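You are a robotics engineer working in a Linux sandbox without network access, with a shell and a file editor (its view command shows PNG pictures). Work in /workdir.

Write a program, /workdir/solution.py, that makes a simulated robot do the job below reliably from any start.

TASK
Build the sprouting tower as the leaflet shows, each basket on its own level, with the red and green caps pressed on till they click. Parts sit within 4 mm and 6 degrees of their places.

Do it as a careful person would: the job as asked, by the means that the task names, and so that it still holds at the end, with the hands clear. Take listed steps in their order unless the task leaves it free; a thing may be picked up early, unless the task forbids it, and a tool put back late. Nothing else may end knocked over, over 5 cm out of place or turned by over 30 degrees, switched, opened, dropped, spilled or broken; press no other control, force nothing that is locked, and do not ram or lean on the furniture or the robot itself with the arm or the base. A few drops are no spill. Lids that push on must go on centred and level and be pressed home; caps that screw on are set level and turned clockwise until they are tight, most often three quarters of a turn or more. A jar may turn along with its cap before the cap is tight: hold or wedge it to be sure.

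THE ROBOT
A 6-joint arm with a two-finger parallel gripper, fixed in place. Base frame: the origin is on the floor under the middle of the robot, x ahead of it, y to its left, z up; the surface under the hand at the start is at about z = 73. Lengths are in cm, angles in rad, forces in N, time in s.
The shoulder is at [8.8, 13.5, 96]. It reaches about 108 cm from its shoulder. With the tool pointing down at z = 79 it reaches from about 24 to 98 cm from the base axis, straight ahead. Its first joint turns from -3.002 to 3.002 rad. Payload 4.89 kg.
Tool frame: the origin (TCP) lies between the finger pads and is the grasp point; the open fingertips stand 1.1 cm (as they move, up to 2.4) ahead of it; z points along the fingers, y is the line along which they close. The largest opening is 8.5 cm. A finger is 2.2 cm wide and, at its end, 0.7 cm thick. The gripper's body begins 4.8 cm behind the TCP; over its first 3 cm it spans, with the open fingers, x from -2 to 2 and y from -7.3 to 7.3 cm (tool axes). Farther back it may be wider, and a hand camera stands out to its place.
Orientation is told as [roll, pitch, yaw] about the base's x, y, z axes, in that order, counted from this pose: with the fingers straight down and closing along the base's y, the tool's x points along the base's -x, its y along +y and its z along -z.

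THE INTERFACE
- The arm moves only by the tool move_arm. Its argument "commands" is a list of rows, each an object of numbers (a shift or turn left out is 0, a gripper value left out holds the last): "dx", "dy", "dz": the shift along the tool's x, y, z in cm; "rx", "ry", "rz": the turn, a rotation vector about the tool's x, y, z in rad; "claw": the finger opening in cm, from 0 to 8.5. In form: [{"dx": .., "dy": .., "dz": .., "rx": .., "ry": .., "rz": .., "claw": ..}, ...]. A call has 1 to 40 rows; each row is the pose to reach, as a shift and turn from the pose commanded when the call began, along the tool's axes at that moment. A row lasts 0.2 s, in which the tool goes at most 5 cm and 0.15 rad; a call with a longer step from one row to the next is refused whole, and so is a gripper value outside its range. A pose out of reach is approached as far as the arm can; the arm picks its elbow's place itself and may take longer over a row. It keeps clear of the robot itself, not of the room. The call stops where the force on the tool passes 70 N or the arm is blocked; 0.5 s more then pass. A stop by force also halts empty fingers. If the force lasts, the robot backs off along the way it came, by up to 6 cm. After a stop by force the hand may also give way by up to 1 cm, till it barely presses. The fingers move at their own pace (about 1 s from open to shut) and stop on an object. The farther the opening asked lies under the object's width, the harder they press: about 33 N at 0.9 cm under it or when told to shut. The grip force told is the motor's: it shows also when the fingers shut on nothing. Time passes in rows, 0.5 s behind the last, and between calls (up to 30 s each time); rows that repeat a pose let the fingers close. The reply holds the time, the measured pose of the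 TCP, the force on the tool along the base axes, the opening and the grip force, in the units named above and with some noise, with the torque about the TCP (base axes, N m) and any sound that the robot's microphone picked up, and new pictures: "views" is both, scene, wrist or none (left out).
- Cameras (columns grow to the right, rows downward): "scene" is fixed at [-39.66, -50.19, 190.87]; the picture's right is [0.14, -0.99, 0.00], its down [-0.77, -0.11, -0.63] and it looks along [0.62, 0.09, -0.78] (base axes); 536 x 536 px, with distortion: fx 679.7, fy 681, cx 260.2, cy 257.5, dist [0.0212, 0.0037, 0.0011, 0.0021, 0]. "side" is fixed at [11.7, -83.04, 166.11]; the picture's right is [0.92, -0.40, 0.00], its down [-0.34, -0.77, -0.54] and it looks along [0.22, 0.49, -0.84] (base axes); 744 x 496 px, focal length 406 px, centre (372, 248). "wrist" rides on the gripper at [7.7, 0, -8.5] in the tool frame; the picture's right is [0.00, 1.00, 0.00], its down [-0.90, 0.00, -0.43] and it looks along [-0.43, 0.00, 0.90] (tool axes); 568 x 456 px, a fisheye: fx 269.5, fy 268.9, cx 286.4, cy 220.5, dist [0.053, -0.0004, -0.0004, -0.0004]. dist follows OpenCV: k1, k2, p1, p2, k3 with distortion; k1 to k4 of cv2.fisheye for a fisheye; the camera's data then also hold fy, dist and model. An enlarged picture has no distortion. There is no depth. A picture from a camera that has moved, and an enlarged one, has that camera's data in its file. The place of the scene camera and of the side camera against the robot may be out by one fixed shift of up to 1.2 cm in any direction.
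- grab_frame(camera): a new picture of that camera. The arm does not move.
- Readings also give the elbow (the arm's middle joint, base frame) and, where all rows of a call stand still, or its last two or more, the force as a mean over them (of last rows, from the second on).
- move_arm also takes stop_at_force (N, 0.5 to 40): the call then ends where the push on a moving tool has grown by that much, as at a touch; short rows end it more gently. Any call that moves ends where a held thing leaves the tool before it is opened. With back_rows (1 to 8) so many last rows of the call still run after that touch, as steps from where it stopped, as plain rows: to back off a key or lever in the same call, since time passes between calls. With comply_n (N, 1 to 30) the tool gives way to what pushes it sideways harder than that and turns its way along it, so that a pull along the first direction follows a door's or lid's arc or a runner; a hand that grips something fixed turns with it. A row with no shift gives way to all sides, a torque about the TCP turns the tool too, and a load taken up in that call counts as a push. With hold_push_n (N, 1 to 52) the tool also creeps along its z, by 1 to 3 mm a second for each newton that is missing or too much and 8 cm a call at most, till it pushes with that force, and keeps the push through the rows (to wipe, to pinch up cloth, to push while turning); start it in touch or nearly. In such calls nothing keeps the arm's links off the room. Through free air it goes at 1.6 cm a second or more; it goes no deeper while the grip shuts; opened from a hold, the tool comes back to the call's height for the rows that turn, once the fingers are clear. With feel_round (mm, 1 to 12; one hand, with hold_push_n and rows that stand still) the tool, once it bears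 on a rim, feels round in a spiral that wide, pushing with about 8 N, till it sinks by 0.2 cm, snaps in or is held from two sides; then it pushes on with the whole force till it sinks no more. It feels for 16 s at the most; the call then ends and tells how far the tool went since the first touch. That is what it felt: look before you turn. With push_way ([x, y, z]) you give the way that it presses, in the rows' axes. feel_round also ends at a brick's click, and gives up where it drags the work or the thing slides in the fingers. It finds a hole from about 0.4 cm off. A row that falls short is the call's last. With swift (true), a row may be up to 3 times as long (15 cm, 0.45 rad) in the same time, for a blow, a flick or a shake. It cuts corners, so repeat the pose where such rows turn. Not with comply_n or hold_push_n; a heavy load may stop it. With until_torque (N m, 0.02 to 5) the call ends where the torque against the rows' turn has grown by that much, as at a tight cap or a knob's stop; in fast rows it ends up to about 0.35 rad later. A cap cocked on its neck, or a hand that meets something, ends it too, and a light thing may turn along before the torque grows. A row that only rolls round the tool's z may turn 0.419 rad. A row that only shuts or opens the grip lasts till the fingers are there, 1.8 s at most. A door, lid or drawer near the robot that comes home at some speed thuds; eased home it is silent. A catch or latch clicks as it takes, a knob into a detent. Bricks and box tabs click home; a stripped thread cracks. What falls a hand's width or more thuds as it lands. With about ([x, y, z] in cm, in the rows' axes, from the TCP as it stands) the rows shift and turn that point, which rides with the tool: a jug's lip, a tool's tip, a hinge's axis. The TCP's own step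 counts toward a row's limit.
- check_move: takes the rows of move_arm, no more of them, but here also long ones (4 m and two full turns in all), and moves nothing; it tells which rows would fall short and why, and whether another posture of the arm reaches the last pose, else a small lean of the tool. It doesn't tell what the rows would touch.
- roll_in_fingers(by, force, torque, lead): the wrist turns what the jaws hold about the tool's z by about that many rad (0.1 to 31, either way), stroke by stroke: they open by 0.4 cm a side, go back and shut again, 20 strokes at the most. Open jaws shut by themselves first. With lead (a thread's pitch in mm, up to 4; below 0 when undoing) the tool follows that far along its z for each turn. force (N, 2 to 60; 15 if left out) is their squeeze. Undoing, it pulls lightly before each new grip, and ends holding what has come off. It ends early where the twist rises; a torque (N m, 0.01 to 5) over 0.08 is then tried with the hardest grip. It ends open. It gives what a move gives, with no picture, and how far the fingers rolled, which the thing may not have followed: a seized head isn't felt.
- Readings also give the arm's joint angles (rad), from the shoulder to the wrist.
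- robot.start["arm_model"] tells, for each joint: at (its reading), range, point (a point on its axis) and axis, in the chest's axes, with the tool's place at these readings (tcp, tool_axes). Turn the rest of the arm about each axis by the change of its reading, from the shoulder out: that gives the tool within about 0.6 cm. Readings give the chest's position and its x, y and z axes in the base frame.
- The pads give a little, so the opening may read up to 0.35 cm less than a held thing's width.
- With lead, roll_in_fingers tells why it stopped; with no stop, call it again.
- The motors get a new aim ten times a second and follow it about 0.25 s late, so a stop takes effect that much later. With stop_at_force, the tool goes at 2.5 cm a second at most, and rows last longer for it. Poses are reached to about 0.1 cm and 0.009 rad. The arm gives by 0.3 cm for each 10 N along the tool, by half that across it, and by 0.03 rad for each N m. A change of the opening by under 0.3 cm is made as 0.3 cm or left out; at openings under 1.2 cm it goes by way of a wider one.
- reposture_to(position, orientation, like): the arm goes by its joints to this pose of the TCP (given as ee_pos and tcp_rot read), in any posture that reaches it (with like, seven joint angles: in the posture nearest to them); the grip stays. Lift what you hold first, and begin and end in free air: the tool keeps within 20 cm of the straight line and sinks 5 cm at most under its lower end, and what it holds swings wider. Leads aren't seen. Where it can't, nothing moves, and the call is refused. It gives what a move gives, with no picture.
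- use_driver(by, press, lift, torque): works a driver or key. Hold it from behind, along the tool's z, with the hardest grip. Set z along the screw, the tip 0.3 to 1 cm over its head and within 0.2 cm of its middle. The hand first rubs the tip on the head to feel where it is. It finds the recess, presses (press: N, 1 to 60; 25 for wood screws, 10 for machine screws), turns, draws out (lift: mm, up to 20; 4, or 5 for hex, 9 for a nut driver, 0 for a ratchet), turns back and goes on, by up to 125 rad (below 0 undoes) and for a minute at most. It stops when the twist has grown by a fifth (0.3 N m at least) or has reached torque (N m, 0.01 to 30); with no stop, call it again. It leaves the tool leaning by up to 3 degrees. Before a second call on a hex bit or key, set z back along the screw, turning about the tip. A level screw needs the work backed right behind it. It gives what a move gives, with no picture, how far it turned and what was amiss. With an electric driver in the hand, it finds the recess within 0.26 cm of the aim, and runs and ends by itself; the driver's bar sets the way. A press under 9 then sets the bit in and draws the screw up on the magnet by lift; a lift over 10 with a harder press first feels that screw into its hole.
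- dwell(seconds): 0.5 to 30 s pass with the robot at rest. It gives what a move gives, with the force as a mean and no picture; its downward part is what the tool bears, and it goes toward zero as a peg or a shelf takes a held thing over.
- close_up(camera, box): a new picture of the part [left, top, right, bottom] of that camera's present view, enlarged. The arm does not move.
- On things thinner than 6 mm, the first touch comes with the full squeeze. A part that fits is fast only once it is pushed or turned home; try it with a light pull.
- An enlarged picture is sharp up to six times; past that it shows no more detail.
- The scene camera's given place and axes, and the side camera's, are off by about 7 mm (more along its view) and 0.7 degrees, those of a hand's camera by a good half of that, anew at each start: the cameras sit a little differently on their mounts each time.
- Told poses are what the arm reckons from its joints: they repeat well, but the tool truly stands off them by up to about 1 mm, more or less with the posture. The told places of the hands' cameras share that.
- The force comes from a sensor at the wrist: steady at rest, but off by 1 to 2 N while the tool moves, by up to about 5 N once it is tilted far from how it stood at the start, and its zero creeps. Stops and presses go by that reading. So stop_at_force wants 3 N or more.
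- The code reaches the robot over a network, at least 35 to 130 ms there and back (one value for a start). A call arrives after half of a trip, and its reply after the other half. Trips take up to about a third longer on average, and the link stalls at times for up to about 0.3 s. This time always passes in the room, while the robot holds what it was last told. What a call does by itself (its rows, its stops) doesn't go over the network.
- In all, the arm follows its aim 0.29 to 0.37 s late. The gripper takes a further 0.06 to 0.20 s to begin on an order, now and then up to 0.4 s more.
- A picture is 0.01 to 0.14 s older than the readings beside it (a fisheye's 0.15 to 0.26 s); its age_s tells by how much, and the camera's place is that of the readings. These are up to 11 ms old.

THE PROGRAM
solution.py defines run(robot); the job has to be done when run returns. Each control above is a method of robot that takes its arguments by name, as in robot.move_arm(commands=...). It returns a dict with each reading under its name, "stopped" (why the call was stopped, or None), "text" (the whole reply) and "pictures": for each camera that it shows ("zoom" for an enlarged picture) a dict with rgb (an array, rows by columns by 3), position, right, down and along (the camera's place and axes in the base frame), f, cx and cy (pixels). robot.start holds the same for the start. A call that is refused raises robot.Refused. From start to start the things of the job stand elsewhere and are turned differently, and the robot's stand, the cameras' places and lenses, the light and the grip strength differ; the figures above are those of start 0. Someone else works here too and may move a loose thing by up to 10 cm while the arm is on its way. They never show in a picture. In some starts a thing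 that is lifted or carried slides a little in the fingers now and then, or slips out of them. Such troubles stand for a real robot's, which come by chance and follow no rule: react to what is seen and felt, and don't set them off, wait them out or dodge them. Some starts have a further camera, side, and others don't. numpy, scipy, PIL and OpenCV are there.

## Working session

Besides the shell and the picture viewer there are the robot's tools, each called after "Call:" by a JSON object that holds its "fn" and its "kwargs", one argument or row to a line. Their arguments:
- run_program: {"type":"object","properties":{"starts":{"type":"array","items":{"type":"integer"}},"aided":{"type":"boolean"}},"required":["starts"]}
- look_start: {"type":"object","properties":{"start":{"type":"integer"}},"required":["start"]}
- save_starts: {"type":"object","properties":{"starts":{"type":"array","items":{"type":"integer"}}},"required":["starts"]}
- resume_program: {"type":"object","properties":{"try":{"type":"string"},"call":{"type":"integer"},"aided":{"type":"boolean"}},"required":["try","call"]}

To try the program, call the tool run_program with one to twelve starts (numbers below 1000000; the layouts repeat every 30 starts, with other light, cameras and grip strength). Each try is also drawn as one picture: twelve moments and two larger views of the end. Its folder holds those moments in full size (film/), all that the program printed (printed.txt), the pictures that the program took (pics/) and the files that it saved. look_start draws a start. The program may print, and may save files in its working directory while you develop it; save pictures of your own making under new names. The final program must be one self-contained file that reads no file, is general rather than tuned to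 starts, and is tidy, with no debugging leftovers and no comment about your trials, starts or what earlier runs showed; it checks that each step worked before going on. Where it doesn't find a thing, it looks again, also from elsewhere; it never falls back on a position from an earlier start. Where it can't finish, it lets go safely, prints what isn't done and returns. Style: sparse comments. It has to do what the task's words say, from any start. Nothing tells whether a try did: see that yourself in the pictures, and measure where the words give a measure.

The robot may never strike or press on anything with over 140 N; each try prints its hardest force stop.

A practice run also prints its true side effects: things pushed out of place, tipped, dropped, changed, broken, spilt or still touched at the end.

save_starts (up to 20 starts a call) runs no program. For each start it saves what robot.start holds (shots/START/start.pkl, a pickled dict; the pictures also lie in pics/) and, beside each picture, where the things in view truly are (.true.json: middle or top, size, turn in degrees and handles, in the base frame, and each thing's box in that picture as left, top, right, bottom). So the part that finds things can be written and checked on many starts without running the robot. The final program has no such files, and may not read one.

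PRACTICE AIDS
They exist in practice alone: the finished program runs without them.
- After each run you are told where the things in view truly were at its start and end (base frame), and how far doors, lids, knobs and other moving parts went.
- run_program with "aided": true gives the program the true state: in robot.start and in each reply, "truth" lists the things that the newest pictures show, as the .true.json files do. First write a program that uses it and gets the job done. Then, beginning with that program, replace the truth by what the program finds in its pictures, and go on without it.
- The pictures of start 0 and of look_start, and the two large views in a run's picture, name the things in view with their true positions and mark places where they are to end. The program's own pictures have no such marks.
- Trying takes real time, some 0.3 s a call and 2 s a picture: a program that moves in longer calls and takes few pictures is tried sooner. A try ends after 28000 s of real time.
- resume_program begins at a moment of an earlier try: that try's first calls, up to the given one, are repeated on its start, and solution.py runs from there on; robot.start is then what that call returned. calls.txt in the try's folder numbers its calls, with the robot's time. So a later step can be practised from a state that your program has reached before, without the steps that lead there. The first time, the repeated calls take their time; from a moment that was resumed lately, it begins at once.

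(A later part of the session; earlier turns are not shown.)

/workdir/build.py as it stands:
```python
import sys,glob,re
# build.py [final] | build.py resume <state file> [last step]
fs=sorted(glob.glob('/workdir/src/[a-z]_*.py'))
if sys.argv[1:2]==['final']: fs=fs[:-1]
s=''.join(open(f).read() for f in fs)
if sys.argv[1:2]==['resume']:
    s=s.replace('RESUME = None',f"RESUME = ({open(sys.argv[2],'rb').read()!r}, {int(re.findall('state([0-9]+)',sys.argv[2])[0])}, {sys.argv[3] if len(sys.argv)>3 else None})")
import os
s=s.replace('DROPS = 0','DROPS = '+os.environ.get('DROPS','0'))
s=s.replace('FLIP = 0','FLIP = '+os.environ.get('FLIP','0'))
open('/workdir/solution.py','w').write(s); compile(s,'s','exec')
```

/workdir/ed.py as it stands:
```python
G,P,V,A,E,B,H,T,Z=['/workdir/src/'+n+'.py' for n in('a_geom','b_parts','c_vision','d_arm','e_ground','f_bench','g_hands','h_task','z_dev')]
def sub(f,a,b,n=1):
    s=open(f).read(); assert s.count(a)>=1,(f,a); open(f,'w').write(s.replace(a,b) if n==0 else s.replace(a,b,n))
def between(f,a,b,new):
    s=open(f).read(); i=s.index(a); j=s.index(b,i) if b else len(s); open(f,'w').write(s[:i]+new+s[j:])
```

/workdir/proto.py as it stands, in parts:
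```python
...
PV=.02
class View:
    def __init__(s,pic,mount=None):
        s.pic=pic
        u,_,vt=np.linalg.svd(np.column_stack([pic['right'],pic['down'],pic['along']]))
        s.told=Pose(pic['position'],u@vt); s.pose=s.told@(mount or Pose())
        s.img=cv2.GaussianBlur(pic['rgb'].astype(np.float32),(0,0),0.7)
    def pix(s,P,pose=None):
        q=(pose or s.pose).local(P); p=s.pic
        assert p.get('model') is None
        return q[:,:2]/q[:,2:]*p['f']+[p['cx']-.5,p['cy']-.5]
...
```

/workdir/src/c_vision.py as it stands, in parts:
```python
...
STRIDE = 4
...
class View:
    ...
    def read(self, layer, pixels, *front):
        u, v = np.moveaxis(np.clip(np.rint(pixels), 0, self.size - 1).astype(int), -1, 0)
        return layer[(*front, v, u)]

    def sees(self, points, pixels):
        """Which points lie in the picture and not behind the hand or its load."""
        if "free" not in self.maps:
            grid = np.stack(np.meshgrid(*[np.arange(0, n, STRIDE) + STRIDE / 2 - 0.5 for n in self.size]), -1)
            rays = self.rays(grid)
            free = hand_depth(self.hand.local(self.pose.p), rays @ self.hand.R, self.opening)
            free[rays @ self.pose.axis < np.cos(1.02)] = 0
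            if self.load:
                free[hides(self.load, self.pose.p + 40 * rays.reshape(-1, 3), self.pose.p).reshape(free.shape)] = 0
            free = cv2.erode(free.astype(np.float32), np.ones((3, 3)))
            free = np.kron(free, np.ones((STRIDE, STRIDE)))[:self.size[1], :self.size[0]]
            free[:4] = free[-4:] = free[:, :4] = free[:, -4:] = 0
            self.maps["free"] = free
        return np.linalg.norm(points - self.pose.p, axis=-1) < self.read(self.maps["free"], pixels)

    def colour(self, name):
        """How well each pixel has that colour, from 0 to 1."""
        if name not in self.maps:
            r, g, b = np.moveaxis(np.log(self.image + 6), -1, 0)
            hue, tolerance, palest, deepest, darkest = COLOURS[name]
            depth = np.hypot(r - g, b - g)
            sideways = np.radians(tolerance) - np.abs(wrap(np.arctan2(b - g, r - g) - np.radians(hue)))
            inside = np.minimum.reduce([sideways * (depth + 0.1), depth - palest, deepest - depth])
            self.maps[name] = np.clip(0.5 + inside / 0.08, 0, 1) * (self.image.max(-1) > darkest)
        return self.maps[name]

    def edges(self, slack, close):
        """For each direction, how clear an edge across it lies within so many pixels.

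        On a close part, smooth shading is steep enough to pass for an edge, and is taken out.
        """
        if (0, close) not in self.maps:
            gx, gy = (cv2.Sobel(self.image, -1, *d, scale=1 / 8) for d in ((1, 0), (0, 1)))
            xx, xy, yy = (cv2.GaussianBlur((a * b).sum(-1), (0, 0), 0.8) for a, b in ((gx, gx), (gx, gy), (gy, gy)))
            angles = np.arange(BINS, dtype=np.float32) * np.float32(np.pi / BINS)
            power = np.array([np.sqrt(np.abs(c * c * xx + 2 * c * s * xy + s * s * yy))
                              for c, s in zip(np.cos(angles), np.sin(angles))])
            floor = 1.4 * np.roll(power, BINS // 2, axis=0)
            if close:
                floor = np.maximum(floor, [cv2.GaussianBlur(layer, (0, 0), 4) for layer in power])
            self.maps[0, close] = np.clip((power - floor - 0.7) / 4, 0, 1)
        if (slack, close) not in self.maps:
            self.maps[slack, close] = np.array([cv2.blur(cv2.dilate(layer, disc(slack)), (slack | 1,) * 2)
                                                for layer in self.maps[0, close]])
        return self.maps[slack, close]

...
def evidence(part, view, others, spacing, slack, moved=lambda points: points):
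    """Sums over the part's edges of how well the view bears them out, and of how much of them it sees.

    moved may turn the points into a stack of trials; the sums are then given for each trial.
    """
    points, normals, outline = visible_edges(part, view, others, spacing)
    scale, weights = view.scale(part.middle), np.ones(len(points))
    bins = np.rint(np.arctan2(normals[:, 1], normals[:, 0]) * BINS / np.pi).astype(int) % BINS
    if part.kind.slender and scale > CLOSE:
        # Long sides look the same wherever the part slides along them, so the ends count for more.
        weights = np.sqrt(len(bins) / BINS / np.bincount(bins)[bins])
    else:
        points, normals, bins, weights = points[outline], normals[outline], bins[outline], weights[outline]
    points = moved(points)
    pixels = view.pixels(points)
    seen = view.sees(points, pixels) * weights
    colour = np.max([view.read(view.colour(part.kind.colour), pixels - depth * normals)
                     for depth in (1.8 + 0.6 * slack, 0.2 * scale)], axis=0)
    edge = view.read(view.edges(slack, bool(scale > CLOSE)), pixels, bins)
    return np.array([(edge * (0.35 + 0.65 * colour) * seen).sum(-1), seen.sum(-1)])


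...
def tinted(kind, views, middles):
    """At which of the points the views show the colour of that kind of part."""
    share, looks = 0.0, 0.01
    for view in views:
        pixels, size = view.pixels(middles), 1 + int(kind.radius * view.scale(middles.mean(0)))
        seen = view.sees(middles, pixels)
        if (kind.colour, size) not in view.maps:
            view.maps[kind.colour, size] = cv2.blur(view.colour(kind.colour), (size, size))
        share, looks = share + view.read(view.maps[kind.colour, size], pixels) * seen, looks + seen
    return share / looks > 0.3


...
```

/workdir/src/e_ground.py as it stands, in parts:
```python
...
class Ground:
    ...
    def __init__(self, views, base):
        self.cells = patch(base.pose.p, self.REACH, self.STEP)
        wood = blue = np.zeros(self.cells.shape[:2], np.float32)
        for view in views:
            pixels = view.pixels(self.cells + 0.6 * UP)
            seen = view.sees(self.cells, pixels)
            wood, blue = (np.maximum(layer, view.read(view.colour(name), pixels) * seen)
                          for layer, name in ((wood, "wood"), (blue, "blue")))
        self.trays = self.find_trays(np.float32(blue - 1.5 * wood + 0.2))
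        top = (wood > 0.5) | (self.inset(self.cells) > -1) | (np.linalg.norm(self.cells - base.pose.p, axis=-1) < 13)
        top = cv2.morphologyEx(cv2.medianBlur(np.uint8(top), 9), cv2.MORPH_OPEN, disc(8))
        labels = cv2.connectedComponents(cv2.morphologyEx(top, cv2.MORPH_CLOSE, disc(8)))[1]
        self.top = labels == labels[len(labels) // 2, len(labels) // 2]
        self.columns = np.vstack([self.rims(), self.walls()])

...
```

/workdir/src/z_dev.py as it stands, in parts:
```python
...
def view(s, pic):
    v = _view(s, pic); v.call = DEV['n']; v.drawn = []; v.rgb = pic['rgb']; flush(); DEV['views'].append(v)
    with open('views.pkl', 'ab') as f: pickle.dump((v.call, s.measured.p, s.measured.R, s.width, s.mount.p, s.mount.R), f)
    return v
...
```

```bash
cd /workdir; grep -v "^\[[0-9]*\] move [0-9]" runs/029_start34/log.txt | grep -v TRUE | cut -c1-200 | head -90
```

```text
[248]  fit sits short post 1 0.13 [ 55.93 -24.71  85.93] d [-0.11 -0.37 -0.07] [-0.1  2.7 -0. ] view 248
[248]  fit fell_home short post 1 0.32 [ 55.71 -24.19  86.58] d [-0.15 -0.34  0.08] [-1.8  1.2  0. ] view 248
[248]  fit fell_home short post 1 0.34 [ 55.65 -24.2   86.41] d [-0.38 -0.18 -0.09] [5.8 5.8 0. ] view 248
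[248]  fit fell_home short post 1 0.32 [ 55.51 -24.37  86.64] d [-0.53 -0.03  0.14] [7.2 8.  0.1] view 248
[248]  fit fell_home short post 1 0.16 [ 55.63 -24.73  86.71] d [-0.57  0.02  0.21] [-0.5  6.  -0. ] view 248
[248]  fit fell_home short post 1 0.21 [ 55.83 -24.9   86.93] d [-0.55  0.22  0.43] [-2.2 10.4 -0. ] view 248
[248]  fit fell_home short post 1 0.16 [ 56.08 -24.72  86.59] d [-0.29  0.24  0.09] [ 0.6  3.  -0. ] view 248
[248]  fit fell_home short post 1 0.47 [ 56.25 -24.75  86.34] d [-0.21  0.41 -0.16] [-9.2 -3.8 -0. ] view 248
[248]  fit fell_home short post 1 0.76 [ 56.02 -24.67  86.68] d [0.25 0.21 0.18] [ 0.8 -1.7 -0. ] view 248
[248]  hits [('short p', 0.32, [55.8, -25.6, 90.8], 0.3), ('short p', 0.34, [56.6, -25.7, 90.5], 0.4), ('short p', 0.32, [57.4, -24.9, 90.7], 0.5), ('short p', 0.16, [56.9, -23.4, 90.8], 0.4)]
[250]  fit study short post 1 0.21 [ 56.42 -24.85  86.69] d [-0.18  0.41  0.  ] [ 0.  0. -0.] view 250
[250]  fit study short post 1 0.32 [ 55.73 -24.03  86.92] d [-0.04 -1.08  0.23] [-13.1  -2.3   0. ] view 250
[254]  hits [('short p', 0.64, [65.7, -9.3, 78.4], 0.0), ('short p', 0.49, [66.0, -28.9, 88.1], 1.6), ('short p', 0.47, [66.5, -7.4, 75.2], 1.6), ('short p', 0.45, [54.2, -25.0, 90.5], 0.0)]
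[256]  fit study short post 1 0.17 [65.81 -9.77 73.9 ] d [ 0.28 -0.38  0.  ] [0. 0. 0.] view 256
[256]  fit study short post 1 0.38 [65.97 -9.8  73.96] d [0.02 0.16 0.06] [ 6.  -6.1  0. ] view 256
[256]  hits [('short p', 0.74, [67.2, -8.2, 77.8], 2.6), ('short p', 0.65, [66.4, -9.3, 78.2], 2.9), ('short p', 0.58, [63.7, -26.2, 92.9], 0.6), ('short p', 0.45, [59.8, -32.1, 91.1], 0.6)]
[258]  fit study short post 1 0.29 [68.06 -6.23 81.62] d [0.31 0.   0.01] [-0.  -0.  -2.3] view 258
[258]  fit study short post 1 0.30 [68.18 -6.02 81.85] d [-0.24  0.02  0.24] [-0.  -1.9 -0.8] view 258
[260]  fit study short post 1 0.26 [65.6  -8.52 82.65] d [ 0.09 -0.76 -0.01] [-0.  0. -0.] view 260
[260]  fit study short post 1 0.38 [65.49 -8.77 82.22] d [ 0.25 -0.11 -0.43] [ 2.2  3.3 -0. ] view 260
[262]  fit study short post 1 0.31 [ 66.55 -25.62  89.21] d [-0.34 -0.34 -0.  ] [ 0.  -0.  -1.1] view 262
[262]  fit study short post 1 0.32 [ 66.67 -25.63  89.34] d [-0.12  0.01  0.13] [ 0.   1.4 -0.2] view 262
[266]  hits [('short p', 0.49, [84.6, -21.4, 76.6], 1.6), ('short p', 0.44, [91.8, -18.8, 76.5], 1.6), ('short p', 0.43, [86.0, -21.8, 76.1], 1.6), ('short p', 0.41, [85.3, -14.7, 80.3], 0.0)]
[266]  hits [('short p', 0.71, [109.0, -23.7, 76.5], 0.8), ('short p', 0.69, [81.3, -18.2, 78.5], 0.6), ('short p', 0.67, [88.3, -12.2, 78.8], 0.4), ('short p', 0.62, [91.6, -20.1, 79.1], 0.7)]
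[268]  fit study short post 1 0.44 [112.6  -24.8   73.47] d [-0.34 -0.82  0.01] [ 0.  -0.  12.5] view 268
[268]  fit study short post 1 0.48 [112.7  -24.68  73.18] d [-0.06 -0.14 -0.29] [-0.  -4.9  5.2] view 268
[270]  fit study short post 1 0.29 [ 81.34 -21.15  74.72] d [-0.44 -0.24 -0.  ] [-0.  -0.   3.1] view 270
[270]  fit study short post 1 0.28 [ 81.32 -21.15  74.71] d [-0.    0.01 -0.01] [-0.   0.4 -0.4] view 270
[272]  fit study short post 1 0.47 [ 90.32 -10.71  74.65] d [-0.69 -0.53 -0.  ] [ 0. -0. -0.] view 272
[272]  fit study short post 1 0.84 [ 90.2  -11.76  74.2 ] d [ 0.53  0.92 -0.45] [ 8.1 -5.8 -0. ] view 272
[274]  fit study short post 1 0.54 [ 90.32 -11.75  73.8 ] d [-0.   -0.02  0.02] [-0. -0.  0.] view 272
[274]  fit study short post 1 0.54 [ 90.19 -11.67  74.11] d [ 0.13 -0.07  0.31] [-0.8 -0.3  0. ] view 272
[276]  fit study short post 1 0.32 [ 92.8  -23.49  75.7 ] d [-0.62  0.76 -0.  ] [ 0.  -0.  -6.7] view 276
[276]  fit study short post 1 0.37 [ 92.72 -23.41  75.88] d [0.1  0.04 0.18] [-0.  -0.2  7.6] view 276
[278]  fit study short post 1 0.58 [ 93.65 -23.72  74.7 ] d [-0.1   0.46  0.  ] [ 0.  -0.   0.2] view 278
[278]  fit study short post 1 0.65 [ 93.41 -23.75  74.71] d [0.22 0.1  0.02] [ 0.  -1.7 -2.5] view 278
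[280]  fit study short post 1 0.45 [ 93.24 -23.7   75.03] d [-0.01 -0.   -0.03] [-0.  0.  0.] view 278
[280]  fit study short post 1 0.46 [ 93.44 -23.76  74.68] d [-0.21 -0.02 -0.35] [-0.   0.2 -0. ] view 278
[284]  hits [('short p', 0.54, [57.2, -33.1, 87.7], 1.6), ('short p', 0.45, [60.3, -35.1, 88.8], 1.6), ('short p', 0.45, [62.0, -33.9, 88.3], 1.6), ('short p', 0.45, [62.8, -33.3, 88.7], 1.6)]
[286]  fit study short post 1 0.22 [ 54.51 -30.39  87.67] d [ 0.69 -0.29 -0.01] [-0.  0. 10.] view 286
[286]  fit study short post 1 0.23 [ 54.53 -30.46  87.64] d [ 0.06 -0.04 -0.03] [-0.   1.6  0.4] view 286
[286]  hits [('short p', 0.72, [70.6, -38.9, 76.4], 0.9), ('short p', 0.65, [70.2, -40.2, 76.4], 0.8), ('short p', 0.53, [34.6, -49.5, 85.3], 0.6)]
[288]  fit study short post 1 0.11 [ 72.67 -41.95  73.58] d [-0.17  0.32 -0.  ] [ 0.  -0.  -4.5] view 288
[288]  fit study short post 1 0.11 [ 72.66 -41.95  73.65] d [0.01 0.   0.07] [-0.   0.6 -0.6] view 288
[290]  fit study short post 1 0.09 [ 72.81 -41.82  73.44] d [ 0.27  0.41 -0.  ] [-0.  -0.   4.6] view 290
[290]  fit study short post 1 0.09 [ 72.81 -41.82  73.47] d [ 0.   -0.    0.03] [0.  0.6 0.4] view 290
[292]  fit study short post 1 0.21 [ 31.89 -50.66  81.55] d [-0.38 -0.21  0.  ] [ 0.   0.  -4.2] view 292
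[292]  fit study short post 1 0.22 [ 31.89 -50.63  81.65] d [0.01 0.03 0.1 ] [-0.   0.3  0.5] view 292
[296]  hits [('short p', 0.9, [68.6, -7.1, 74.4], 1.6), ('short p', 0.82, [73.0, -38.1, 73.9], 1.6), ('short p', 0.69, [67.6, -8.8, 78.0], 0.0), ('short p', 0.62, [66.5, -9.6, 78.4], 0.0)]
[298]  fit study short post 1 0.91 [71.41 -3.8  74.42] d [ 0.11  0.15 -0.01] [-0.  -0.  -0.4] view 298
[300]  fit study short post 1 0.90 [71.39 -3.82 74.51] d [ 0.02 -0.01  0.11] [-0. -0.  0.] view 298
[300] took in [('short post', [68.6, -7.3, 74.4], 1.6)]
[300]  hits []
[305]  fit study short post 1 0.81 [105.19  -9.79  73.54] d [-0.11 -0.01  0.04] [ 0.  0. -0.] view 305
[305]  fit study short post 1 0.81 [105.17  -9.79  73.54] d [-0.02 -0.02  0.  ] [-0.2  0.1 -0. ] view 305
[307] move {'stop_at_force': 5} t 649.4 [104.64  -9.82  79.23] F [0.0, -0.1, 1.1] w 3.44 0.0 
[309] picked short post posture [-0.27 86.53 82.18 -0.49  0.13  0.23] stretch 78
[312]  fit check_hold short post 1 0.66 [ 55.91 -24.26  90.21] d [ 0.03 -0.02 -0.12] [-0.1  0.3  0. ] view 312
[312]  fit line_up pin 8 0.89 [ 68.27 -25.6   76.2 ] d [-0.02 -0.07  0.  ] [-0.   0.  -0.4] view 312
[312] seat [ 56.04 -24.32  86.  ] hand z 91.52
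[314] move {'stop_at_force': 5} t 665.7 [ 55.61 -24.08  91.63] F [-0.6, 0.9, 1.3] w 1.8 27.8 stopped in row 19: touch
[317]  fit sits short post 1 0.89 [ 56.1  -24.28  85.99] d [ 0.06  0.04 -0.01] [ 0.1  0.2 -0. ] view 317
[317] === state saved; tower 9 short post real 215 sim 669.6
[319]  fit study short post 1 0.90 [71.4  -3.83 74.41] d [0.01 0.   0.01] [-0. -0. -0.] view 319
[319] TROUBLE in pick the short post cannot be taken
[322]  fit sits short post 1 0.86 [ 56.16 -24.27  85.93] d [ 0.12  0.05 -0.07] [-0.5  0.4 -0. ] view 322
[324]  fit sits short post 1 0.16 [ 68.29 -25.8   86.1 ] d [ 0.02 -0.19  0.1 ] [-2.6  1.  -0. ] view 324
[326]  fit sits short post 1 0.27 [ 68.65 -25.31  85.93] d [ 0.38  0.29 -0.07] [ 1.3 -3.5  0. ] view 326
[326] lost short post [ 68.27 -25.6   90.5 ]
[326] TROUBLE in check_posts a short post has left its peg
[329]  fit sits short post 1 0.08 [ 68.38 -25.8   85.92] d [ 0.11 -0.2  -0.08] [ 0.2 -1.9  0. ] view 329
[329]  fit fell_home short post 1 0.64 [ 67.86 -25.62  86.51] d [ 0.02 -0.41  0.01] [ 8.  -3.7 -0. ] view 329
[329]  fit fell_home short post 1 0.18 [ 67.78 -25.77  86.72] d [-0.23 -0.46  0.22] [-5.7  4.3  0. ] view 329
[329]  fit fell_home short post 1 0.22 [ 67.74 -25.81  86.7 ] d [-0.53 -0.21  0.2 ] [-2.8  4.8 -0. ] view 329
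[329]  fit fell_home short post 1 0.18 [ 67.83 -25.88  86.56] d [-0.51  0.11  0.06] [2.6 2.2 0. ] view 329
[329]  fit fell_home short post 1 0.20 [ 68.16 -25.98  86.42] d [-0.38  0.11 -0.08] [1.9 2.6 0. ] view 329
[329]  fit fell_home short post 1 0.25 [ 68.27 -25.98  86.64] d [-0.26  0.27  0.14] [-0.6  4.1 -0. ] view 329
[329]  fit fell_home short post 1 0.27 [ 68.39 -25.85  86.75] d [-0.12  0.25  0.25] [ 0.3  8.1 -0. ] view 329
[329]  fit fell_home short post 1 0.76 [ 68.22 -25.96  86.79] d [0.29 0.22 0.29] [ 0.  -1.6 -0. ] view 329
[329]  hits [('short p', 0.64, [67.3, -26.7, 90.8], 0.3), ('short p', 0.18, [69.2, -26.6, 90.9], 0.4), ('short p', 0.22, [69.4, -25.6, 90.9], 0.4), ('short p', 0.18, [69.0, -25.0, 90.8], 0.3)]
[331]  fit study short post 1 0.32 [ 68.45 -25.36  86.78] d [-0.58 -0.27 -0.01] [ 0. -0. -0.] view 331
[331]  fit study short post 1 0.40 [ 68.29 -25.26  86.96] d [ 0.04 -0.18  0.18] [ 6.4 -4.2  0.1] view 331
[333]  fit study short post 1 0.27 [ 68.19 -25.2   86.51] d [-0.53  0.08 -0.  ] [ 0. -0. -0.] view 333
[333]  fit study short post 1 0.37 [ 67.72 -25.6   86.48] d [ 0.58 -0.2  -0.03] [ 4.1 -9.8  0. ] view 333
[337]  hits [('short p', 0.85, [72.9, -38.1, 73.9], 1.6), ('short p', 0.78, [68.3, -7.7, 76.2], 1.6), ('short p', 0.68, [68.1, -8.5, 79.8], 0.0), ('short p', 0.56, [66.0, -10.4, 79.8], 0.0)]
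[339]  fit study short post 1 0.83 [ 72.43 -42.53  73.91] d [0.07 0.01 0.01] [ 0.   0.  -0.1] view 339
[339]  fit study short post 1 0.83 [ 72.43 -42.53  73.92] d [0.   0.   0.01] [ 0. -0.  0.] view 339
[341]  fit study short post 1 0.81 [ 72.43 -42.52  73.98] d [0.   0.   0.08] [ 0.   0.  -0.1] view 339
[341]  fit study short post 1 0.80 [ 72.42 -42.53  74.04] d [-0.    0.01  0.06] [-0.   0.4 -0.1] view 339
[341] took in [('short post', [72.9, -38.1, 73.9], 1.6)]
```

```bash
cd /workdir; grep -v "^\[[0-9]*\] move [0-9]" runs/029_start34/log.txt | grep -v TRUE | cut -c1-200 | sed -n '91,150p'
```

```text
[341]  hits []
[343]  fit sits short post 1 0.86 [ 56.16 -24.25  85.89] d [ 0.12  0.07 -0.11] [-0.4  0.3 -0. ] view 343
[345]  fit study short post 1 0.91 [71.4  -3.8  74.41] d [-0.02 -0.02  0.01] [-0. -0. -0.] view 345
[345] TROUBLE in pick the short post cannot be taken
[350]  fit find_tower base 12 0.84 [ 61.82 -28.46  73.  ] d [0.04 0.03 0.  ] [0.  0.  0.2] view 350
[350] found tower [ 61.82 -28.46  73.  ] 0.423
[352]  fit sits short post 1 0.86 [ 56.15 -24.25  85.93] d [ 0.09  0.06 -0.07] [-0.4  0.4 -0. ] view 352
[354]  fit study short post 1 0.91 [71.38 -3.81 74.39] d [ 0.02 -0.01 -0.01] [-0. -0. -0.] view 354
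[354] TROUBLE in pick the short post cannot be taken
[357]  fit sits short post 1 0.87 [ 56.15 -24.25  85.91] d [ 0.09  0.06 -0.09] [-0.5  0.4 -0. ] view 357
[359]  fit study short post 1 0.91 [71.42 -3.81 74.42] d [-0.03  0.03  0.02] [ 0. -0.  0.] view 359
[365]  fit study short post 1 0.84 [71.4  -3.79 74.39] d [ 0.   -0.03 -0.01] [ 0.  0. -0.] view 365
[365]  fit study short post 1 0.84 [71.4  -3.79 74.4 ] d [-0.  0.  0.] [-0.   0.1 -0. ] view 365
[367] move {'stop_at_force': 5} t 765.0 [68.92 -6.88 76.4 ] F [-0.7, -1.0, -0.1] w 3.44 0.0 
[369] picked short post posture [-0.53 55.79 79.42 -0.09  0.54  1.39] stretch 46
[373]  fit check_hold short post 1 0.94 [82.92 -5.7  76.52] d [-0.05  0.11 -0.15] [-0.4 -1.2 -0. ] view 373
[374] move {'stop_at_force': 4} t 780.0 [82.91 -7.52 77.52] F [0.7, -1.5, -0.7] w 1.8 27.9 stopped in row 13: touch
[381]  fit study short post 1 0.83 [82.97 -5.65 73.5 ] d [ 0.05  0.04 -0.  ] [ 0. -0.  0.] view 381
[381]  fit study short post 1 0.84 [82.96 -5.64 73.45] d [-0.01 -0.01 -0.05] [-0.3  0.1  0. ] view 381
[383] move {'stop_at_force': 5} t 797.4 [83.05 -5.57 79.37] F [1.0, -0.8, 0.1] w 3.37 0.0 
[385] picked short post posture [-0.25 76.03 82.33  0.    0.   -0.28] stretch 67
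[388]  fit check_hold short post 1 0.82 [ 68.39 -25.46  90.17] d [-0.02  0.12 -0.09] [0.3 0.  0. ] view 388
[388]  fit line_up pin 8 0.87 [ 68.29 -25.53  76.2 ] d [-0.01  0.01  0.  ] [-0.  0. -0.] view 388
[388] seat [ 68.29 -25.53  86.  ] hand z 91.77
[390] move {'stop_at_force': 5} t 811.6 [ 68.26 -25.64  91.85] F [0.6, -0.2, -0.1] w 1.73 24.6 stopped in row 19: touch
[393]  fit sits short post 1 0.93 [ 68.28 -25.59  85.93] d [-0.01 -0.06 -0.07] [ 0.4  0.3 -0. ] view 393
[393] === state saved; tower 9 short post real 340 sim 815.7
[395]  fit study short post 1 0.88 [ 72.44 -42.51  73.91] d [ 0.02 -0.01  0.01] [ 0.  -0.   0.1] view 395
[403]  fit study short post 1 0.80 [ 72.44 -42.51  73.96] d [-0.    0.01  0.06] [-0.  0. -0.] view 403
[403]  fit study short post 1 0.82 [ 72.44 -42.51  73.97] d [0.   0.   0.01] [-0.  -0.1  0. ] view 403
[405] move {'stop_at_force': 5} t 832.5 [ 72.83 -38.84  75.69] F [0.8, -0.5, 0.0] w 3.4 0.0 
[407] picked short post posture [-0.7  76.12 78.69 -0.    0.   -0.98] stretch 66
[412]  fit check_hold short post 1 0.93 [ 53.05 -47.38  77.45] d [-0.05  0.02 -0.04] [ 0. -0. -0.] view 412
[413] move {'stop_at_force': 4} t 844.8 [ 51.19 -44.15  76.19] F [1.0, -0.8, -0.1] w 1.8 30.2 stopped in row 13: touch
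[417]  fit study short post 1 0.93 [ 53.06 -47.37  74.43] d [0.06 0.   0.01] [-0.   0.   0.1] view 417
[423]  fit study short post 1 0.91 [ 53.07 -47.37  74.42] d [ 0.   -0.01  0.02] [ 0. -0.  0.] view 423
[425] move {'stop_at_force': 5} t 861.0 [ 50.63 -43.08  76.4 ] F [0.4, 0.6, 1.3] w 3.44 0.1 
[427] picked short post posture [-0.97 48.12 79.39 -0.55 -0.04 -0.07] stretch 40
[430]  fit check_hold short post 1 0.88 [ 50.9  -43.47  76.46] d [-0.05  0.04 -0.02] [-0.1 -0.2 -0. ] view 430
[431] move {'stop_at_force': 4} t 872.8 [ 51.81 -45.18  78.49] F [1.4, -1.9, -1.2] w 1.8 28.5 stopped in row 13: touch
[438]  fit study short post 1 0.87 [ 50.91 -43.51  73.5 ] d [ 0.01  0.01 -0.  ] [ 0. -0.  0.] view 438
[440] move {'stop_at_force': 5} t 888.8 [ 50.89 -43.48  79.31] F [0.7, 0.2, 0.4] w 3.37 0.1 
[442] picked short post posture [-0.99 61.11 82.33  0.    0.   -0.06] stretch 52
[445]  fit check_hold short post 1 0.72 [ 61.07 -35.47  90.14] d [-0.01 -0.   -0.05] [0.2 0.1 0. ] view 445
[445]  fit line_up pin 9 0.81 [ 68.3  -25.51  76.2 ] d [0.01 0.02 0.  ] [-0.  0.  0.] view 445
[445] seat [ 61.11 -35.49  86.  ] hand z 91.76
[447] move {'stop_at_force': 5} t 902.8 [ 61.12 -35.51  91.81] F [0.9, -0.3, 0.3] w 1.8 26.9 stopped in row 19: touch
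[450]  fit sits short post 1 0.93 [ 61.18 -35.44  85.93] d [ 0.07  0.06 -0.07] [0.1 0.3 0. ] view 450
[450] === state saved; tower 10 short post real 422 sim 906.6
[455]  fit study dish 1 0.89 [ 89.11 -18.66  73.62] d [-0.56 -0.67  0.01] [-0.  -0.   1.4] view 455
[460]  fit study dish 1 0.90 [ 89.15 -18.66  73.58] d [ 0.06 -0.04  0.09] [0. 0. 0.] view 460
[462] move {'stop_at_force': 5} t 920.1 [ 88.16 -23.98  76.7 ] F [1.2, -0.5, -0.2] w 1.96 0.1 
[464] picked dish posture [-0.44 84.57 79.71  0.    0.    0.25] stretch 75
[467]  fit check_hold dish 1 0.76 [ 64.36 -30.06  97.08] d [-0.04 -0.08 -0.07] [-0.1  0.2  1.7] view 467
[467]  fit line_up long post 7 0.86 [ 68.28 -25.51  76.2 ] d [-0.01  0.    0.  ] [-0. -0. -0.] view 467
[467] seat [ 61.81 -28.43  92.6 ] hand z 95.76
[469] move {'stop_at_force': 5} t 936.8 [ 56.98 -30.74  95.84] F [0.6, -0.2, 0.3] w 0.36 32.9 stopped in row 25: touch
[470]  fit sits dish 1 0.82 [ 61.82 -28.42  92.7 ] d [0.01 0.01 0.1 ] [ 0.3 -0.3  0.1] view 470
[473]  fit sits dish 1 0.88 [ 61.85 -28.43  92.72] d [ 0.04 -0.01  0.12] [ 0.2  0.1 -0. ] view 473
[473] === state saved; tower 11 dish real 463 sim 940.7
```

```bash
cd /workdir; python build.py; df -h . | tail -1
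```

```text
/dev/vda        252G  2.3G   79G   3% /
```

Call:
{"fn": "run_program", "kwargs": {
  "starts": [35,37,38,39,40,41,42,43]
}}

```text
start 35: the program ran to its end; ended at 999 s after 461 calls; force stops 0; side effects: none; picture: runs/030_start35/film.png
truly, at the start (base frame, cm): sprouting tower base middle [52.1, -35.5, 75.3], turned -16.0 degrees; wheatgrass basket middle [30.7, -72.6, 76.3], turned 62.0 degrees; long post middle [58.6, -13.1, 79.1], turned -138.0 degrees; long post middle [62.3, -17.1, 79.1], turned -138.0 degrees; long post middle [62.7, -9.4, 79.1], turned -138.0 degrees; sprouting dish middle [74.0, -3.9, 74.6], turned -51.0 degrees; red cabbage basket middle [28.6, -47.8, 76.3], turned -137.0 degrees; short post middle [93.1, -16.9, 78.0], turned -138.0 degrees; short post middle [89.4, -12.9, 78.0], turned -138.0 degrees; short post middle [89.0, -20.6, 78.0], turned -138.0 degrees; sprouting dish middle [76.3, -25.2, 74.6], turned -138.0 degrees; wheat grain basket middle [44.3, -65.2, 76.3], turned -110.0 degrees; clear dome middle [15.8, -60.5, 77.7], turned -137.0 degrees; siphon cap middle [39.7, -56.7, 74.4], turned -3.0 degrees; siphon cap middle [26.3, -56.9, 74.4], turned 153.0 degrees; post cap middle [35.1, -58.8, 74.5], turned 179.0 degrees
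truly, at the end (base frame, cm): sprouting tower base middle [52.1, -35.5, 75.3], turned -16.0 degrees; wheatgrass basket middle [52.0, -35.5, 77.2], turned 62.0 degrees; long post middle [54.0, -28.8, 81.8], turned -154.0 degrees; long post middle [57.0, -40.7, 81.8], turned -94.0 degrees; long post middle [45.2, -37.3, 81.8], turned -138.0 degrees; sprouting dish middle [52.5, -34.3, 86.1], turned -16.0 degrees; red cabbage basket middle [52.2, -35.6, 88.2], turned -123.0 degrees; short post middle [57.0, -40.7, 90.5], turned -154.0 degrees; short post middle [54.1, -28.8, 90.5], turned -154.0 degrees; short post middle [45.3, -37.3, 90.5], turned -154.0 degrees; sprouting dish middle [53.0, -36.5, 93.7], turned -136.0 degrees; wheat grain basket middle [52.0, -35.6, 95.8], turned -111.0 degrees; clear dome middle [52.1, -35.6, 97.2], turned -137.0 degrees; siphon cap middle [52.1, -35.6, 94.2], turned 58.0 degrees; siphon cap middle [52.1, -35.6, 86.6], turned 134.0 degrees; post cap middle [45.3, -37.3, 94.8], turned -98.0 degrees
[101] found tower [ 51.99 -35.53  73.  ] 1.297
real 1673 steps done 17

start 37: the program did not end by itself; ended at 44 s after 21 calls; force stops 0; side effects: none; picture: runs/030_start37/film.png
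truly, at the start (base frame, cm): sprouting tower base middle [37.1, -22.6, 75.3], turned -139.0 degrees; wheatgrass basket middle [22.4, -61.8, 76.3], turned 129.0 degrees; long post middle [47.3, -2.9, 79.1], turned -135.0 degrees; long post middle [51.2, -6.8, 79.1], turned -135.0 degrees; long post middle [51.2, 1.0, 79.1], turned -135.0 degrees; sprouting dish middle [64.1, 5.7, 74.6], turned -135.0 degrees; red cabbage basket middle [16.5, -35.4, 76.3], turned 7.0 degrees; short post middle [81.9, -5.1, 78.0], turned -135.0 degrees; short post middle [78.0, -1.2, 78.0], turned -135.0 degrees; short post middle [78.0, -9.0, 78.0], turned -135.0 degrees; sprouting dish middle [65.0, -14.8, 74.6], turned -135.0 degrees; wheat grain basket middle [31.6, -51.3, 76.3], turned -131.0 degrees; clear dome middle [2.9, -52.8, 77.7], turned 180.0 degrees; siphon cap middle [23.7, -47.8, 74.4], turned 33.0 degrees; siphon cap middle [8.7, -44.0, 74.4], turned 167.0 degrees; post cap middle [17.0, -47.9, 74.5], turned 104.0 degrees
truly, at the end (base frame, cm): sprouting tower base middle [37.1, -22.6, 75.3], turned -139.0 degrees; wheatgrass basket middle [22.4, -61.8, 76.3], turned 129.0 degrees; long post middle [47.3, -2.9, 79.1], turned -135.0 degrees; long post middle [51.2, -6.8, 79.1], turned -135.0 degrees; long post middle [51.2, 1.0, 79.1], turned -135.0 degrees; sprouting dish middle [64.1, 5.7, 74.6], turned -135.0 degrees; red cabbage basket middle [16.5, -35.4, 76.3], turned 7.0 degrees; short post middle [81.9, -5.1, 78.0], turned -135.0 degrees; short post middle [78.0, -1.2, 78.0], turned -135.0 degrees; short post middle [78.0, -9.0, 78.0], turned -135.0 degrees; sprouting dish middle [65.0, -14.8, 74.6], turned -135.0 degrees; wheat grain basket middle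 [31.6, -51.3, 76.3], turned -131.0 degrees; clear dome middle [2.9, -52.8, 77.7], turned 180.0 degrees; siphon cap middle [23.7, -47.8, 74.4], turned 33.0 degrees; siphon cap middle [8.7, -44.0, 74.4], turned 167.0 degrees; post cap middle [17.0, -47.9, 74.5], turned 104.0 degrees

start 38: the simulator could not run this start; take another

start 39: the program did not end by itself; ended at 45 s after 21 calls; force stops 0; side effects: none; picture: runs/030_start39/film.png
truly, at the start (base frame, cm): sprouting tower base middle [42.8, -34.7, 75.3], turned -17.0 degrees; wheatgrass basket middle [22.0, -74.8, 76.3], turned 95.0 degrees; long post middle [50.6, -13.3, 79.1], turned -136.0 degrees; long post middle [54.5, -17.3, 79.1], turned -136.0 degrees; long post middle [54.5, -9.5, 79.1], turned -136.0 degrees; sprouting dish middle [67.6, -4.9, 74.6], turned -136.0 degrees; red cabbage basket middle [22.6, -46.7, 76.3], turned -135.0 degrees; short post middle [85.2, -15.8, 78.0], turned -136.0 degrees; short post middle [81.4, -11.9, 78.0], turned -136.0 degrees; short post middle [81.3, -19.7, 78.0], turned -136.0 degrees; sprouting dish middle [68.7, -24.7, 74.6], turned -136.0 degrees; wheat grain basket middle [36.6, -65.3, 76.3], turned -20.0 degrees; clear dome middle [12.2, -56.0, 77.7], turned -99.0 degrees; siphon cap middle [31.6, -58.8, 74.4], turned 123.0 degrees; siphon cap middle [40.1, -57.1, 74.4], turned -157.0 degrees; post cap middle [17.9, -64.3, 74.5], turned 33.0 degrees
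truly, at the end (base frame, cm): sprouting tower base middle [42.8, -34.7, 75.3], turned -17.0 degrees; wheatgrass basket middle [22.0, -74.8, 76.3], turned 95.0 degrees; long post middle [50.6, -13.3, 79.1], turned -136.0 degrees; long post middle [54.5, -17.3, 79.1], turned -136.0 degrees; long post middle [54.5, -9.5, 79.1], turned -136.0 degrees; sprouting dish middle [67.6, -4.9, 74.6], turned -136.0 degrees; red cabbage basket middle [22.6, -46.7, 76.3], turned -135.0 degrees; short post middle [85.2, -15.8, 78.0], turned -136.0 degrees; short post middle [81.4, -11.9, 78.0], turned -136.0 degrees; short post middle [81.3, -19.7, 78.0], turned -136.0 degrees; sprouting dish middle [68.7, -24.7, 74.6], turned -136.0 degrees; wheat grain basket middle [36.6, -65.3, 76.3], turned -20.0 degrees; clear dome middle [12.2, -56.0, 77.7], turned -99.0 degrees; siphon cap middle [31.6, -58.8, 74.4], turned 123.0 degrees; siphon cap middle [40.1, -57.1, 74.4], turned -157.0 degrees; post cap middle [17.9, -64.3, 74.5], turned 33.0 degrees

start 40: the program ran to its end; ended at 965 s after 457 calls; force stops 0; side effects: none; picture: runs/030_start40/film.png
truly, at the start (base frame, cm): sprouting tower base middle [52.3, -28.2, 75.3], turned 44.0 degrees; wheatgrass basket middle [35.0, -71.1, 76.3], turned -135.0 degrees; long post middle [59.4, -12.4, 79.1], turned -136.0 degrees; long post middle [63.2, -16.4, 79.1], turned -136.0 degrees; long post middle [63.4, -8.6, 79.1], turned -136.0 degrees; sprouting dish middle [75.4, -1.3, 74.6], turned -126.0 degrees; red cabbage basket middle [33.2, -43.1, 76.3], turned -135.0 degrees; short post middle [94.0, -15.1, 78.0], turned -136.0 degrees; short post middle [90.2, -11.1, 78.0], turned -136.0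 degrees; short post middle [90.1, -18.9, 78.0], turned -136.0 degrees; sprouting dish middle [77.5, -23.9, 74.6], turned -136.0 degrees; wheat grain basket middle [48.1, -58.0, 76.3], turned -135.0 degrees; clear dome middle [20.9, -56.2, 77.7], turned -135.0 degrees; siphon cap middle [39.1, -47.2, 74.4], turned 109.0 degrees; siphon cap middle [39.5, -61.4, 74.4], turned -75.0 degrees; post cap middle [31.3, -61.5, 74.5], turned -147.0 degrees
truly, at the end (base frame, cm): sprouting tower base middle [52.3, -28.2, 75.3], turned 44.0 degrees; wheatgrass basket middle [52.3, -28.3, 77.2], turned -136.0 degrees; long post middle [59.2, -26.5, 81.8], turned 164.0 degrees; long post middle [50.4, -35.0, 81.8], turned -106.0 degrees; long post middle [47.4, -23.1, 81.8], turned -137.0 degrees; sprouting dish middle [52.0, -29.5, 86.1], turned 164.0 degrees; red cabbage basket middle [52.3, -28.2, 88.2], turned -136.0 degrees; short post middle [50.4, -35.1, 90.5], turned -107.0 degrees; short post middle [59.2, -26.5, 90.5], turned 178.0 degrees; short post middle [47.4, -23.2, 90.5], turned 178.0 degrees; sprouting dish middle [53.7, -27.9, 93.7], turned -76.0 degrees; wheat grain basket middle [52.4, -28.2, 95.8], turned -136.0 degrees; clear dome middle [52.4, -28.2, 97.2], turned -136.0 degrees; siphon cap middle [52.4, -28.3, 86.6], turned 89.0 degrees; siphon cap middle [52.4, -28.2, 94.2], turned -2.0 degrees; post cap middle [50.4, -35.1, 94.8], turned -5.0 degrees
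[103] found tower [ 52.31 -28.2   73.  ] 0.249
real 1618 steps done 17

start 41: the simulator could not run this start; take another

start 42: the program ran to its end; ended at 974 s after 488 calls; force stops 0; side effects: none; picture: runs/030_start42/film.png
truly, at the start (base frame, cm): sprouting tower base middle [46.7, -26.1, 75.3], turned 73.0 degrees; wheatgrass basket middle [26.2, -63.9, 76.3], turned -107.0 degrees; long post middle [51.9, -4.5, 79.1], turned -133.0 degrees; long post middle [55.9, -8.3, 79.1], turned -133.0 degrees; long post middle [55.7, -0.5, 79.1], turned -133.0 degrees; sprouting dish middle [68.6, 6.8, 74.6], turned -131.0 degrees; red cabbage basket middle [23.9, -35.1, 76.3], turned 40.0 degrees; short post middle [86.6, -5.7, 78.0], turned -133.0 degrees; short post middle [82.6, -1.9, 78.0], turned -133.0 degrees; short post middle [82.8, -9.7, 78.0], turned -133.0 degrees; sprouting dish middle [70.5, -15.2, 74.6], turned -133.0 degrees; wheat grain basket middle [40.2, -47.3, 76.3], turned -172.0 degrees; clear dome middle [16.0, -48.5, 77.7], turned -138.0 degrees; siphon cap middle [28.1, -47.7, 74.4], turned 46.0 degrees; siphon cap middle [7.5, -50.5, 74.4], turned 27.0 degrees; post cap middle [30.5, -52.3, 74.5], turned -40.0 degrees
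truly, at the end (base frame, cm): sprouting tower base middle [46.7, -26.1, 75.3], turned 73.0 degrees; wheatgrass basket middle [46.7, -26.1, 77.2], turned -109.0 degrees; long post middle [51.9, -21.3, 81.8], turned -166.0 degrees; long post middle [48.4, -33.0, 81.8], turned -106.0 degrees; long post middle [39.9, -24.0, 81.8], turned -136.0 degrees; sprouting dish middle [47.0, -27.4, 86.1], turned -167.0 degrees; red cabbage basket middle [46.7, -26.1, 88.2], turned 38.0 degrees; short post middle [48.4, -33.0, 90.5], turned -105.0 degrees; short post middle [51.9, -21.3, 90.5], turned -135.0 degrees; short post middle [40.0, -24.0, 90.5], turned -165.0 degrees; sprouting dish middle [47.0, -27.4, 93.7], turned -167.0 degrees; wheat grain basket middle [46.8, -26.1, 95.8], turned -174.0 degrees; clear dome middle [46.7, -26.1, 97.2], turned -139.0 degrees; siphon cap middle [46.7, -26.1, 94.2], turned 118.0 degrees; siphon cap middle [46.7, -26.1, 86.6], turned 46.0 degrees; post cap middle [40.0, -24.0, 94.8], turned 54.0 degrees
[69] found tower [ 46.72 -26.1   73.  ] 0.753
[110] found tower [ 46.67 -26.09  73.  ] 0.749
real 1704 steps done 17

start 43: the program ran to its end; ended at 1036 s after 499 calls; force stops 0; side effects: none; picture: runs/030_start43/film.png
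truly, at the start (base frame, cm): sprouting tower base middle [48.6, -28.3, 75.3], turned 172.0 degrees; wheatgrass basket middle [31.2, -63.4, 76.3], turned -62.0 degrees; long post middle [53.8, -4.8, 79.1], turned -133.0 degrees; long post middle [57.8, -8.6, 79.1], turned -133.0 degrees; long post middle [57.6, -0.8, 79.1], turned -133.0 degrees; sprouting dish middle [70.4, 4.3, 74.6], turned -133.0 degrees; red cabbage basket middle [25.5, -38.2, 76.3], turned 74.0 degrees; short post middle [88.5, -5.9, 78.0], turned -133.0 degrees; short post middle [84.5, -2.1, 78.0], turned -133.0 degrees; short post middle [84.7, -9.9, 78.0], turned -133.0 degrees; sprouting dish middle [72.4, -15.4, 74.6], turned -133.0 degrees; wheat grain basket middle [41.0, -50.9, 76.3], turned -135.0 degrees; clear dome middle [13.8, -49.1, 77.7], turned -135.0 degrees; siphon cap middle [33.0, -45.0, 74.4], turned -123.0 degrees; siphon cap middle [21.8, -46.3, 74.4], turned 63.0 degrees; post cap middle [24.0, -51.2, 74.5], turned 12.0 degrees
truly, at the end (base frame, cm): sprouting tower base middle [48.6, -28.3, 75.3], turned 172.0 degrees; wheatgrass basket middle [48.6, -28.2, 77.2], turned -55.0 degrees; long post middle [55.2, -25.6, 81.8], turned 173.0 degrees; long post middle [47.6, -35.3, 81.8], turned -127.0 degrees; long post middle [43.0, -23.9, 81.8], turned -127.0 degrees; sprouting dish middle [48.4, -29.6, 86.1], turned 172.0 degrees; red cabbage basket middle [48.6, -28.2, 88.2], turned 81.0 degrees; short post middle [47.6, -35.3, 90.5], turned -127.0 degrees; short post middle [55.2, -25.7, 90.5], turned -156.0 degrees; short post middle [43.1, -24.0, 90.5], turned -171.0 degrees; sprouting dish middle [49.8, -27.8, 93.7], turned -68.0 degrees; wheat grain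 basket middle [48.7, -28.3, 95.8], turned -128.0 degrees; clear dome middle [48.6, -28.3, 97.2], turned -128.0 degrees; siphon cap middle [48.6, -28.3, 94.2], turned -173.0 degrees; post cap middle [55.2, -25.7, 94.8], turned -76.0 degrees; post cap middle [43.1, -24.0, 94.8], turned -39.0 degrees
[446] lost green cap [ 17.29 -60.58  74.5 ]
[446] TROUBLE in inspect the green cap is not where it was
[455] took in [('green cap', [26.7, -60.4, 74.5], 1.6)]
real 1684 steps done 17
```

```bash
cd /workdir; free -m; nproc; cat /sys/fs/cgroup/memory.max /sys/fs/cgroup/memory.events 2>/dev/null; dmesg 2>/dev/null | grep -i -E "oom|killed" | tail -8 | cut -c1-220; ls runs/030_start37 runs/030_start38; cat runs/030_start37/printed.txt | head; tail -3 runs/030_start37/calls.txt; tail -3 runs/030_start37/log.txt | cut -c1-200; cat c4.py
```

```text
               total        used        free      shared  buff/cache   available
Mem:            3984         283        3782          13          85        3701
Swap:              0           0           0
2
runs/030_start37:
calls.txt
film
film.png
pics
printed.txt
solution.py
views.pkl

runs/030_start38:
pics
printed.txt
solution.py
views.pkl
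19 41.0 s grab_frame
20 43.7 s move_arm
21 43.7 s grab_frame
from lib import *
from scipy.optimize import least_squares
def base_group(b): return [b]+[Part(PIN,b.pose@Pose(c+UP*BASE_TOP)) for c in CORNERS]
def calibrate(b,views,M):
    seen=[]
    for v in views:
        c=b.copy(); locate([c],[v],[1.6,1.6,1.,0,0,0]); seen.append(v.pose.local(c.pose.p))
    def miss(x):
        m=M@Pose(x[:3],turn(x[3:6]))
        return np.r_[np.ravel([(v.told@m)(q)-(x[6],x[7],TABLE) for v,q in zip(views,seen)])/.04,x[:3]/.5,x[3:6]/.008]
    r=least_squares(miss,np.r_[np.zeros(6),b.pose.p[:2]]); x=r.x
    M.nudge(x[:6]); b.pose=upright(x[6],x[7],TABLE)
    G=base_group(b)
    yaws=np.arange(0,2*np.pi/3,.02)
    sc=[support(base_group(Part(BASE,upright(*b.pose.p,y)))[1:],views[-2:]) for y in yaws]
    b.pose=upright(*b.pose.p,yaws[np.argmax(sc)]); G=base_group(b)
    fit(G,views,[.3,.3,0,0,0,.05],mount=M)
    return G,np.abs(r.fun[:-6]).max()*.04,max(sc)
if __name__=='__main__':
  ims=[]
  for s in STARTS[int(sys.argv[1])::2]:
    V,T,M=load(s); base=[p for p in T if p.kind is BASE][0]; t=time.time()
    sc,b=hunt(BASE,[0],V[:1],patch(V[0].pose.p,70,.8).reshape(-1,3),[])[0] ; t1=time.time()
    e0=b.pose.p-base.pose.p
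    b=hunt(BASE,[0],V[1:2],patch(b.pose.p,12,.6).reshape(-1,3),[])[0][1]
    G,res,ps=calibrate(b,[V[1],V[2],V[4]]+V[6:9],M); t2=time.time()
    if 0: print(s,'first',round(sc,2),e0,'M',M.p,turn_of(M.R)*100,'err',b.pose.p-base.pose.p,round(wrap(b.pose.yaw-base.pose.yaw,2*np.pi/3),3),round(res,2),round(ps,2),round(support(G,V[6:9]),2))
    g=Ground(V[:6],b); t3=time.time(); parts=list(G); sp=g.spots(b.pose.p,62); sp=sp[g.inset(sp)>-10]; o=''
    F=take_stock([k for k,n in KIT.items() for _ in range(n)],V[:6],sp,G); parts+=F
    for k,n in KIT.items():
        o+=f' {k.name}:'+','.join(f'{support([p],V[:6],parts):.2f}'+(f'({e:.1f})' if (e:=min(np.linalg.norm(q.middle-p.middle) for q in T if q.kind is k))>.25 and e<3 else '?' if e>=3 and k is not GREEN_CAP else '') for p in F if p.kind is k)+' MISS'*(n-sum(p.kind is k for p in F))
    print(s,round(res,2),o.replace(' basket','').replace(' post',''),np.diff([t,t1,t2,t3,time.time()]).round(1))
    im=np.dstack([g.top*120]*3).astype(np.uint8)
    for c in np.vstack([g.columns]+[p.columns() for p in parts]):
        cv2.circle(im,tuple(int(x) for x in (c[:2]-g.cells[0,0,:2])/g.STEP),int(c[3]/g.STEP),(0,0,255) if c[2]>95 else (0,255,0),1)
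    ims.append(im)
  mont(f'tmp/a{sys.argv[1]}.png',ims,6,320)tail: cannot open 'runs/030_start37/log.txt' for reading: No such file or directory
```

```bash
cd /workdir; python - <<'EOF'
from ed import *
sub(V,'''class View:''','''def packed(share):
    """A map of shares from 0 to 1 as bytes."""
    return np.uint8(255 * np.clip(share, 0, 1) + 0.5)


class View:''')
sub(V,'''    def sees(self''','''    def share(self, layer, pixels, *front):
        return self.read(layer, pixels, *front) / np.float32(255)

    def sees(self''')
sub(V,"np.ones((STRIDE, STRIDE)))","np.ones((STRIDE, STRIDE), np.float32))")
sub(V,'"""How well each pixel has that colour, from 0 to 1."""','"""How well each pixel has that colour."""')
sub(V,"np.clip(0.5 + inside / 0.08, 0, 1) * (self.image.max(-1) > darkest)","packed((0.5 + inside / 0.08) * (self.image.max(-1) > darkest))")
sub(V,"np.clip((power - floor - 0.7) / 4, 0, 1)","packed((power - floor - 0.7) / 4)")
sub(V,"view.read(view.colour(part.kind.colour)","view.share(view.colour(part.kind.colour)")
sub(V,"edge = view.read(view.edges","edge = view.share(view.edges")
sub(V,"share + view.read(view.maps","share + view.share(view.maps")
sub(E,"view.read(view.colour(name)","view.share(view.colour(name)")
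EOF
grep -n "colour(\|\.edges(" src/[a-h]*.py; python mem.py | cut -c1-120
```

```text
src/c_vision.py:97:    def colour(self, name):
src/c_vision.py:244:    colour = np.max([view.share(view.colour(part.kind.colour), pixels - depth * normals)
src/c_vision.py:246:    edge = view.share(view.edges(slack, bool(scale > CLOSE)), pixels, bins)
src/c_vision.py:379:            view.maps[kind.colour, size] = cv2.blur(view.colour(kind.colour), (size, size))
src/e_ground.py:19:            wood, blue = (np.maximum(layer, view.share(view.colour(name), pixels) * seen)
import now 94 peak 94 traced [0, 0] 0.0
[(0, [568, 456]), (2, [568, 456]), (4, [568, 456]), (6, [568, 456]), (8, [568, 568]), (10, [568, 568]), (13, [568, 568])
views now 136 peak 135 traced [35, 39] 0.1
base now 173 peak 187 traced [42, 86] 0.6
calibrate now 203 peak 256 traced [87, 140] 1.6
[['free', 'clay', (0, False), (1, False)], ['free', 'clay', (0, True), (1, True), (4, True), (2, True)]]
ground now 209 peak 256 traced [100, 126] 2.4
green basket[0.98, 0.602, 0.336] now 246 peak 284 traced [133, 170] 4.4
purple basket[0.972, 0.619, 0.33] now 263 peak 284 traced [137, 155] 6.5
yellow basket[0.983, 0.983, 0.336] now 268 peak 284 traced [140, 159] 8.6
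dish[0.941, 0.925, 0.408] now 263 peak 294 traced [144, 175] 38.3
dome[0.974, 0.756, 0.713] now 285 peak 294 traced [155, 166] 42.6
red cap[0.946, 0.935, 0.921] now 296 peak 296 traced [159, 177] 45.7
green cap[0.936, 0.92, 0.906] now 296 peak 296 traced [161, 166] 49.9
long post[0.917, 0.822, 0.81] now 296 peak 296 traced [162, 168] 54.1
short post[0.814, 0.763, 0.761] now 305 peak 304 traced [166, 184] 58.5
{'free': ('float32', 0), 'wood': ('uint8', 0), 'blue': ('uint8', 0), 'green': ('uint8', 0), ('green', 34): ('uint8', 0),
```

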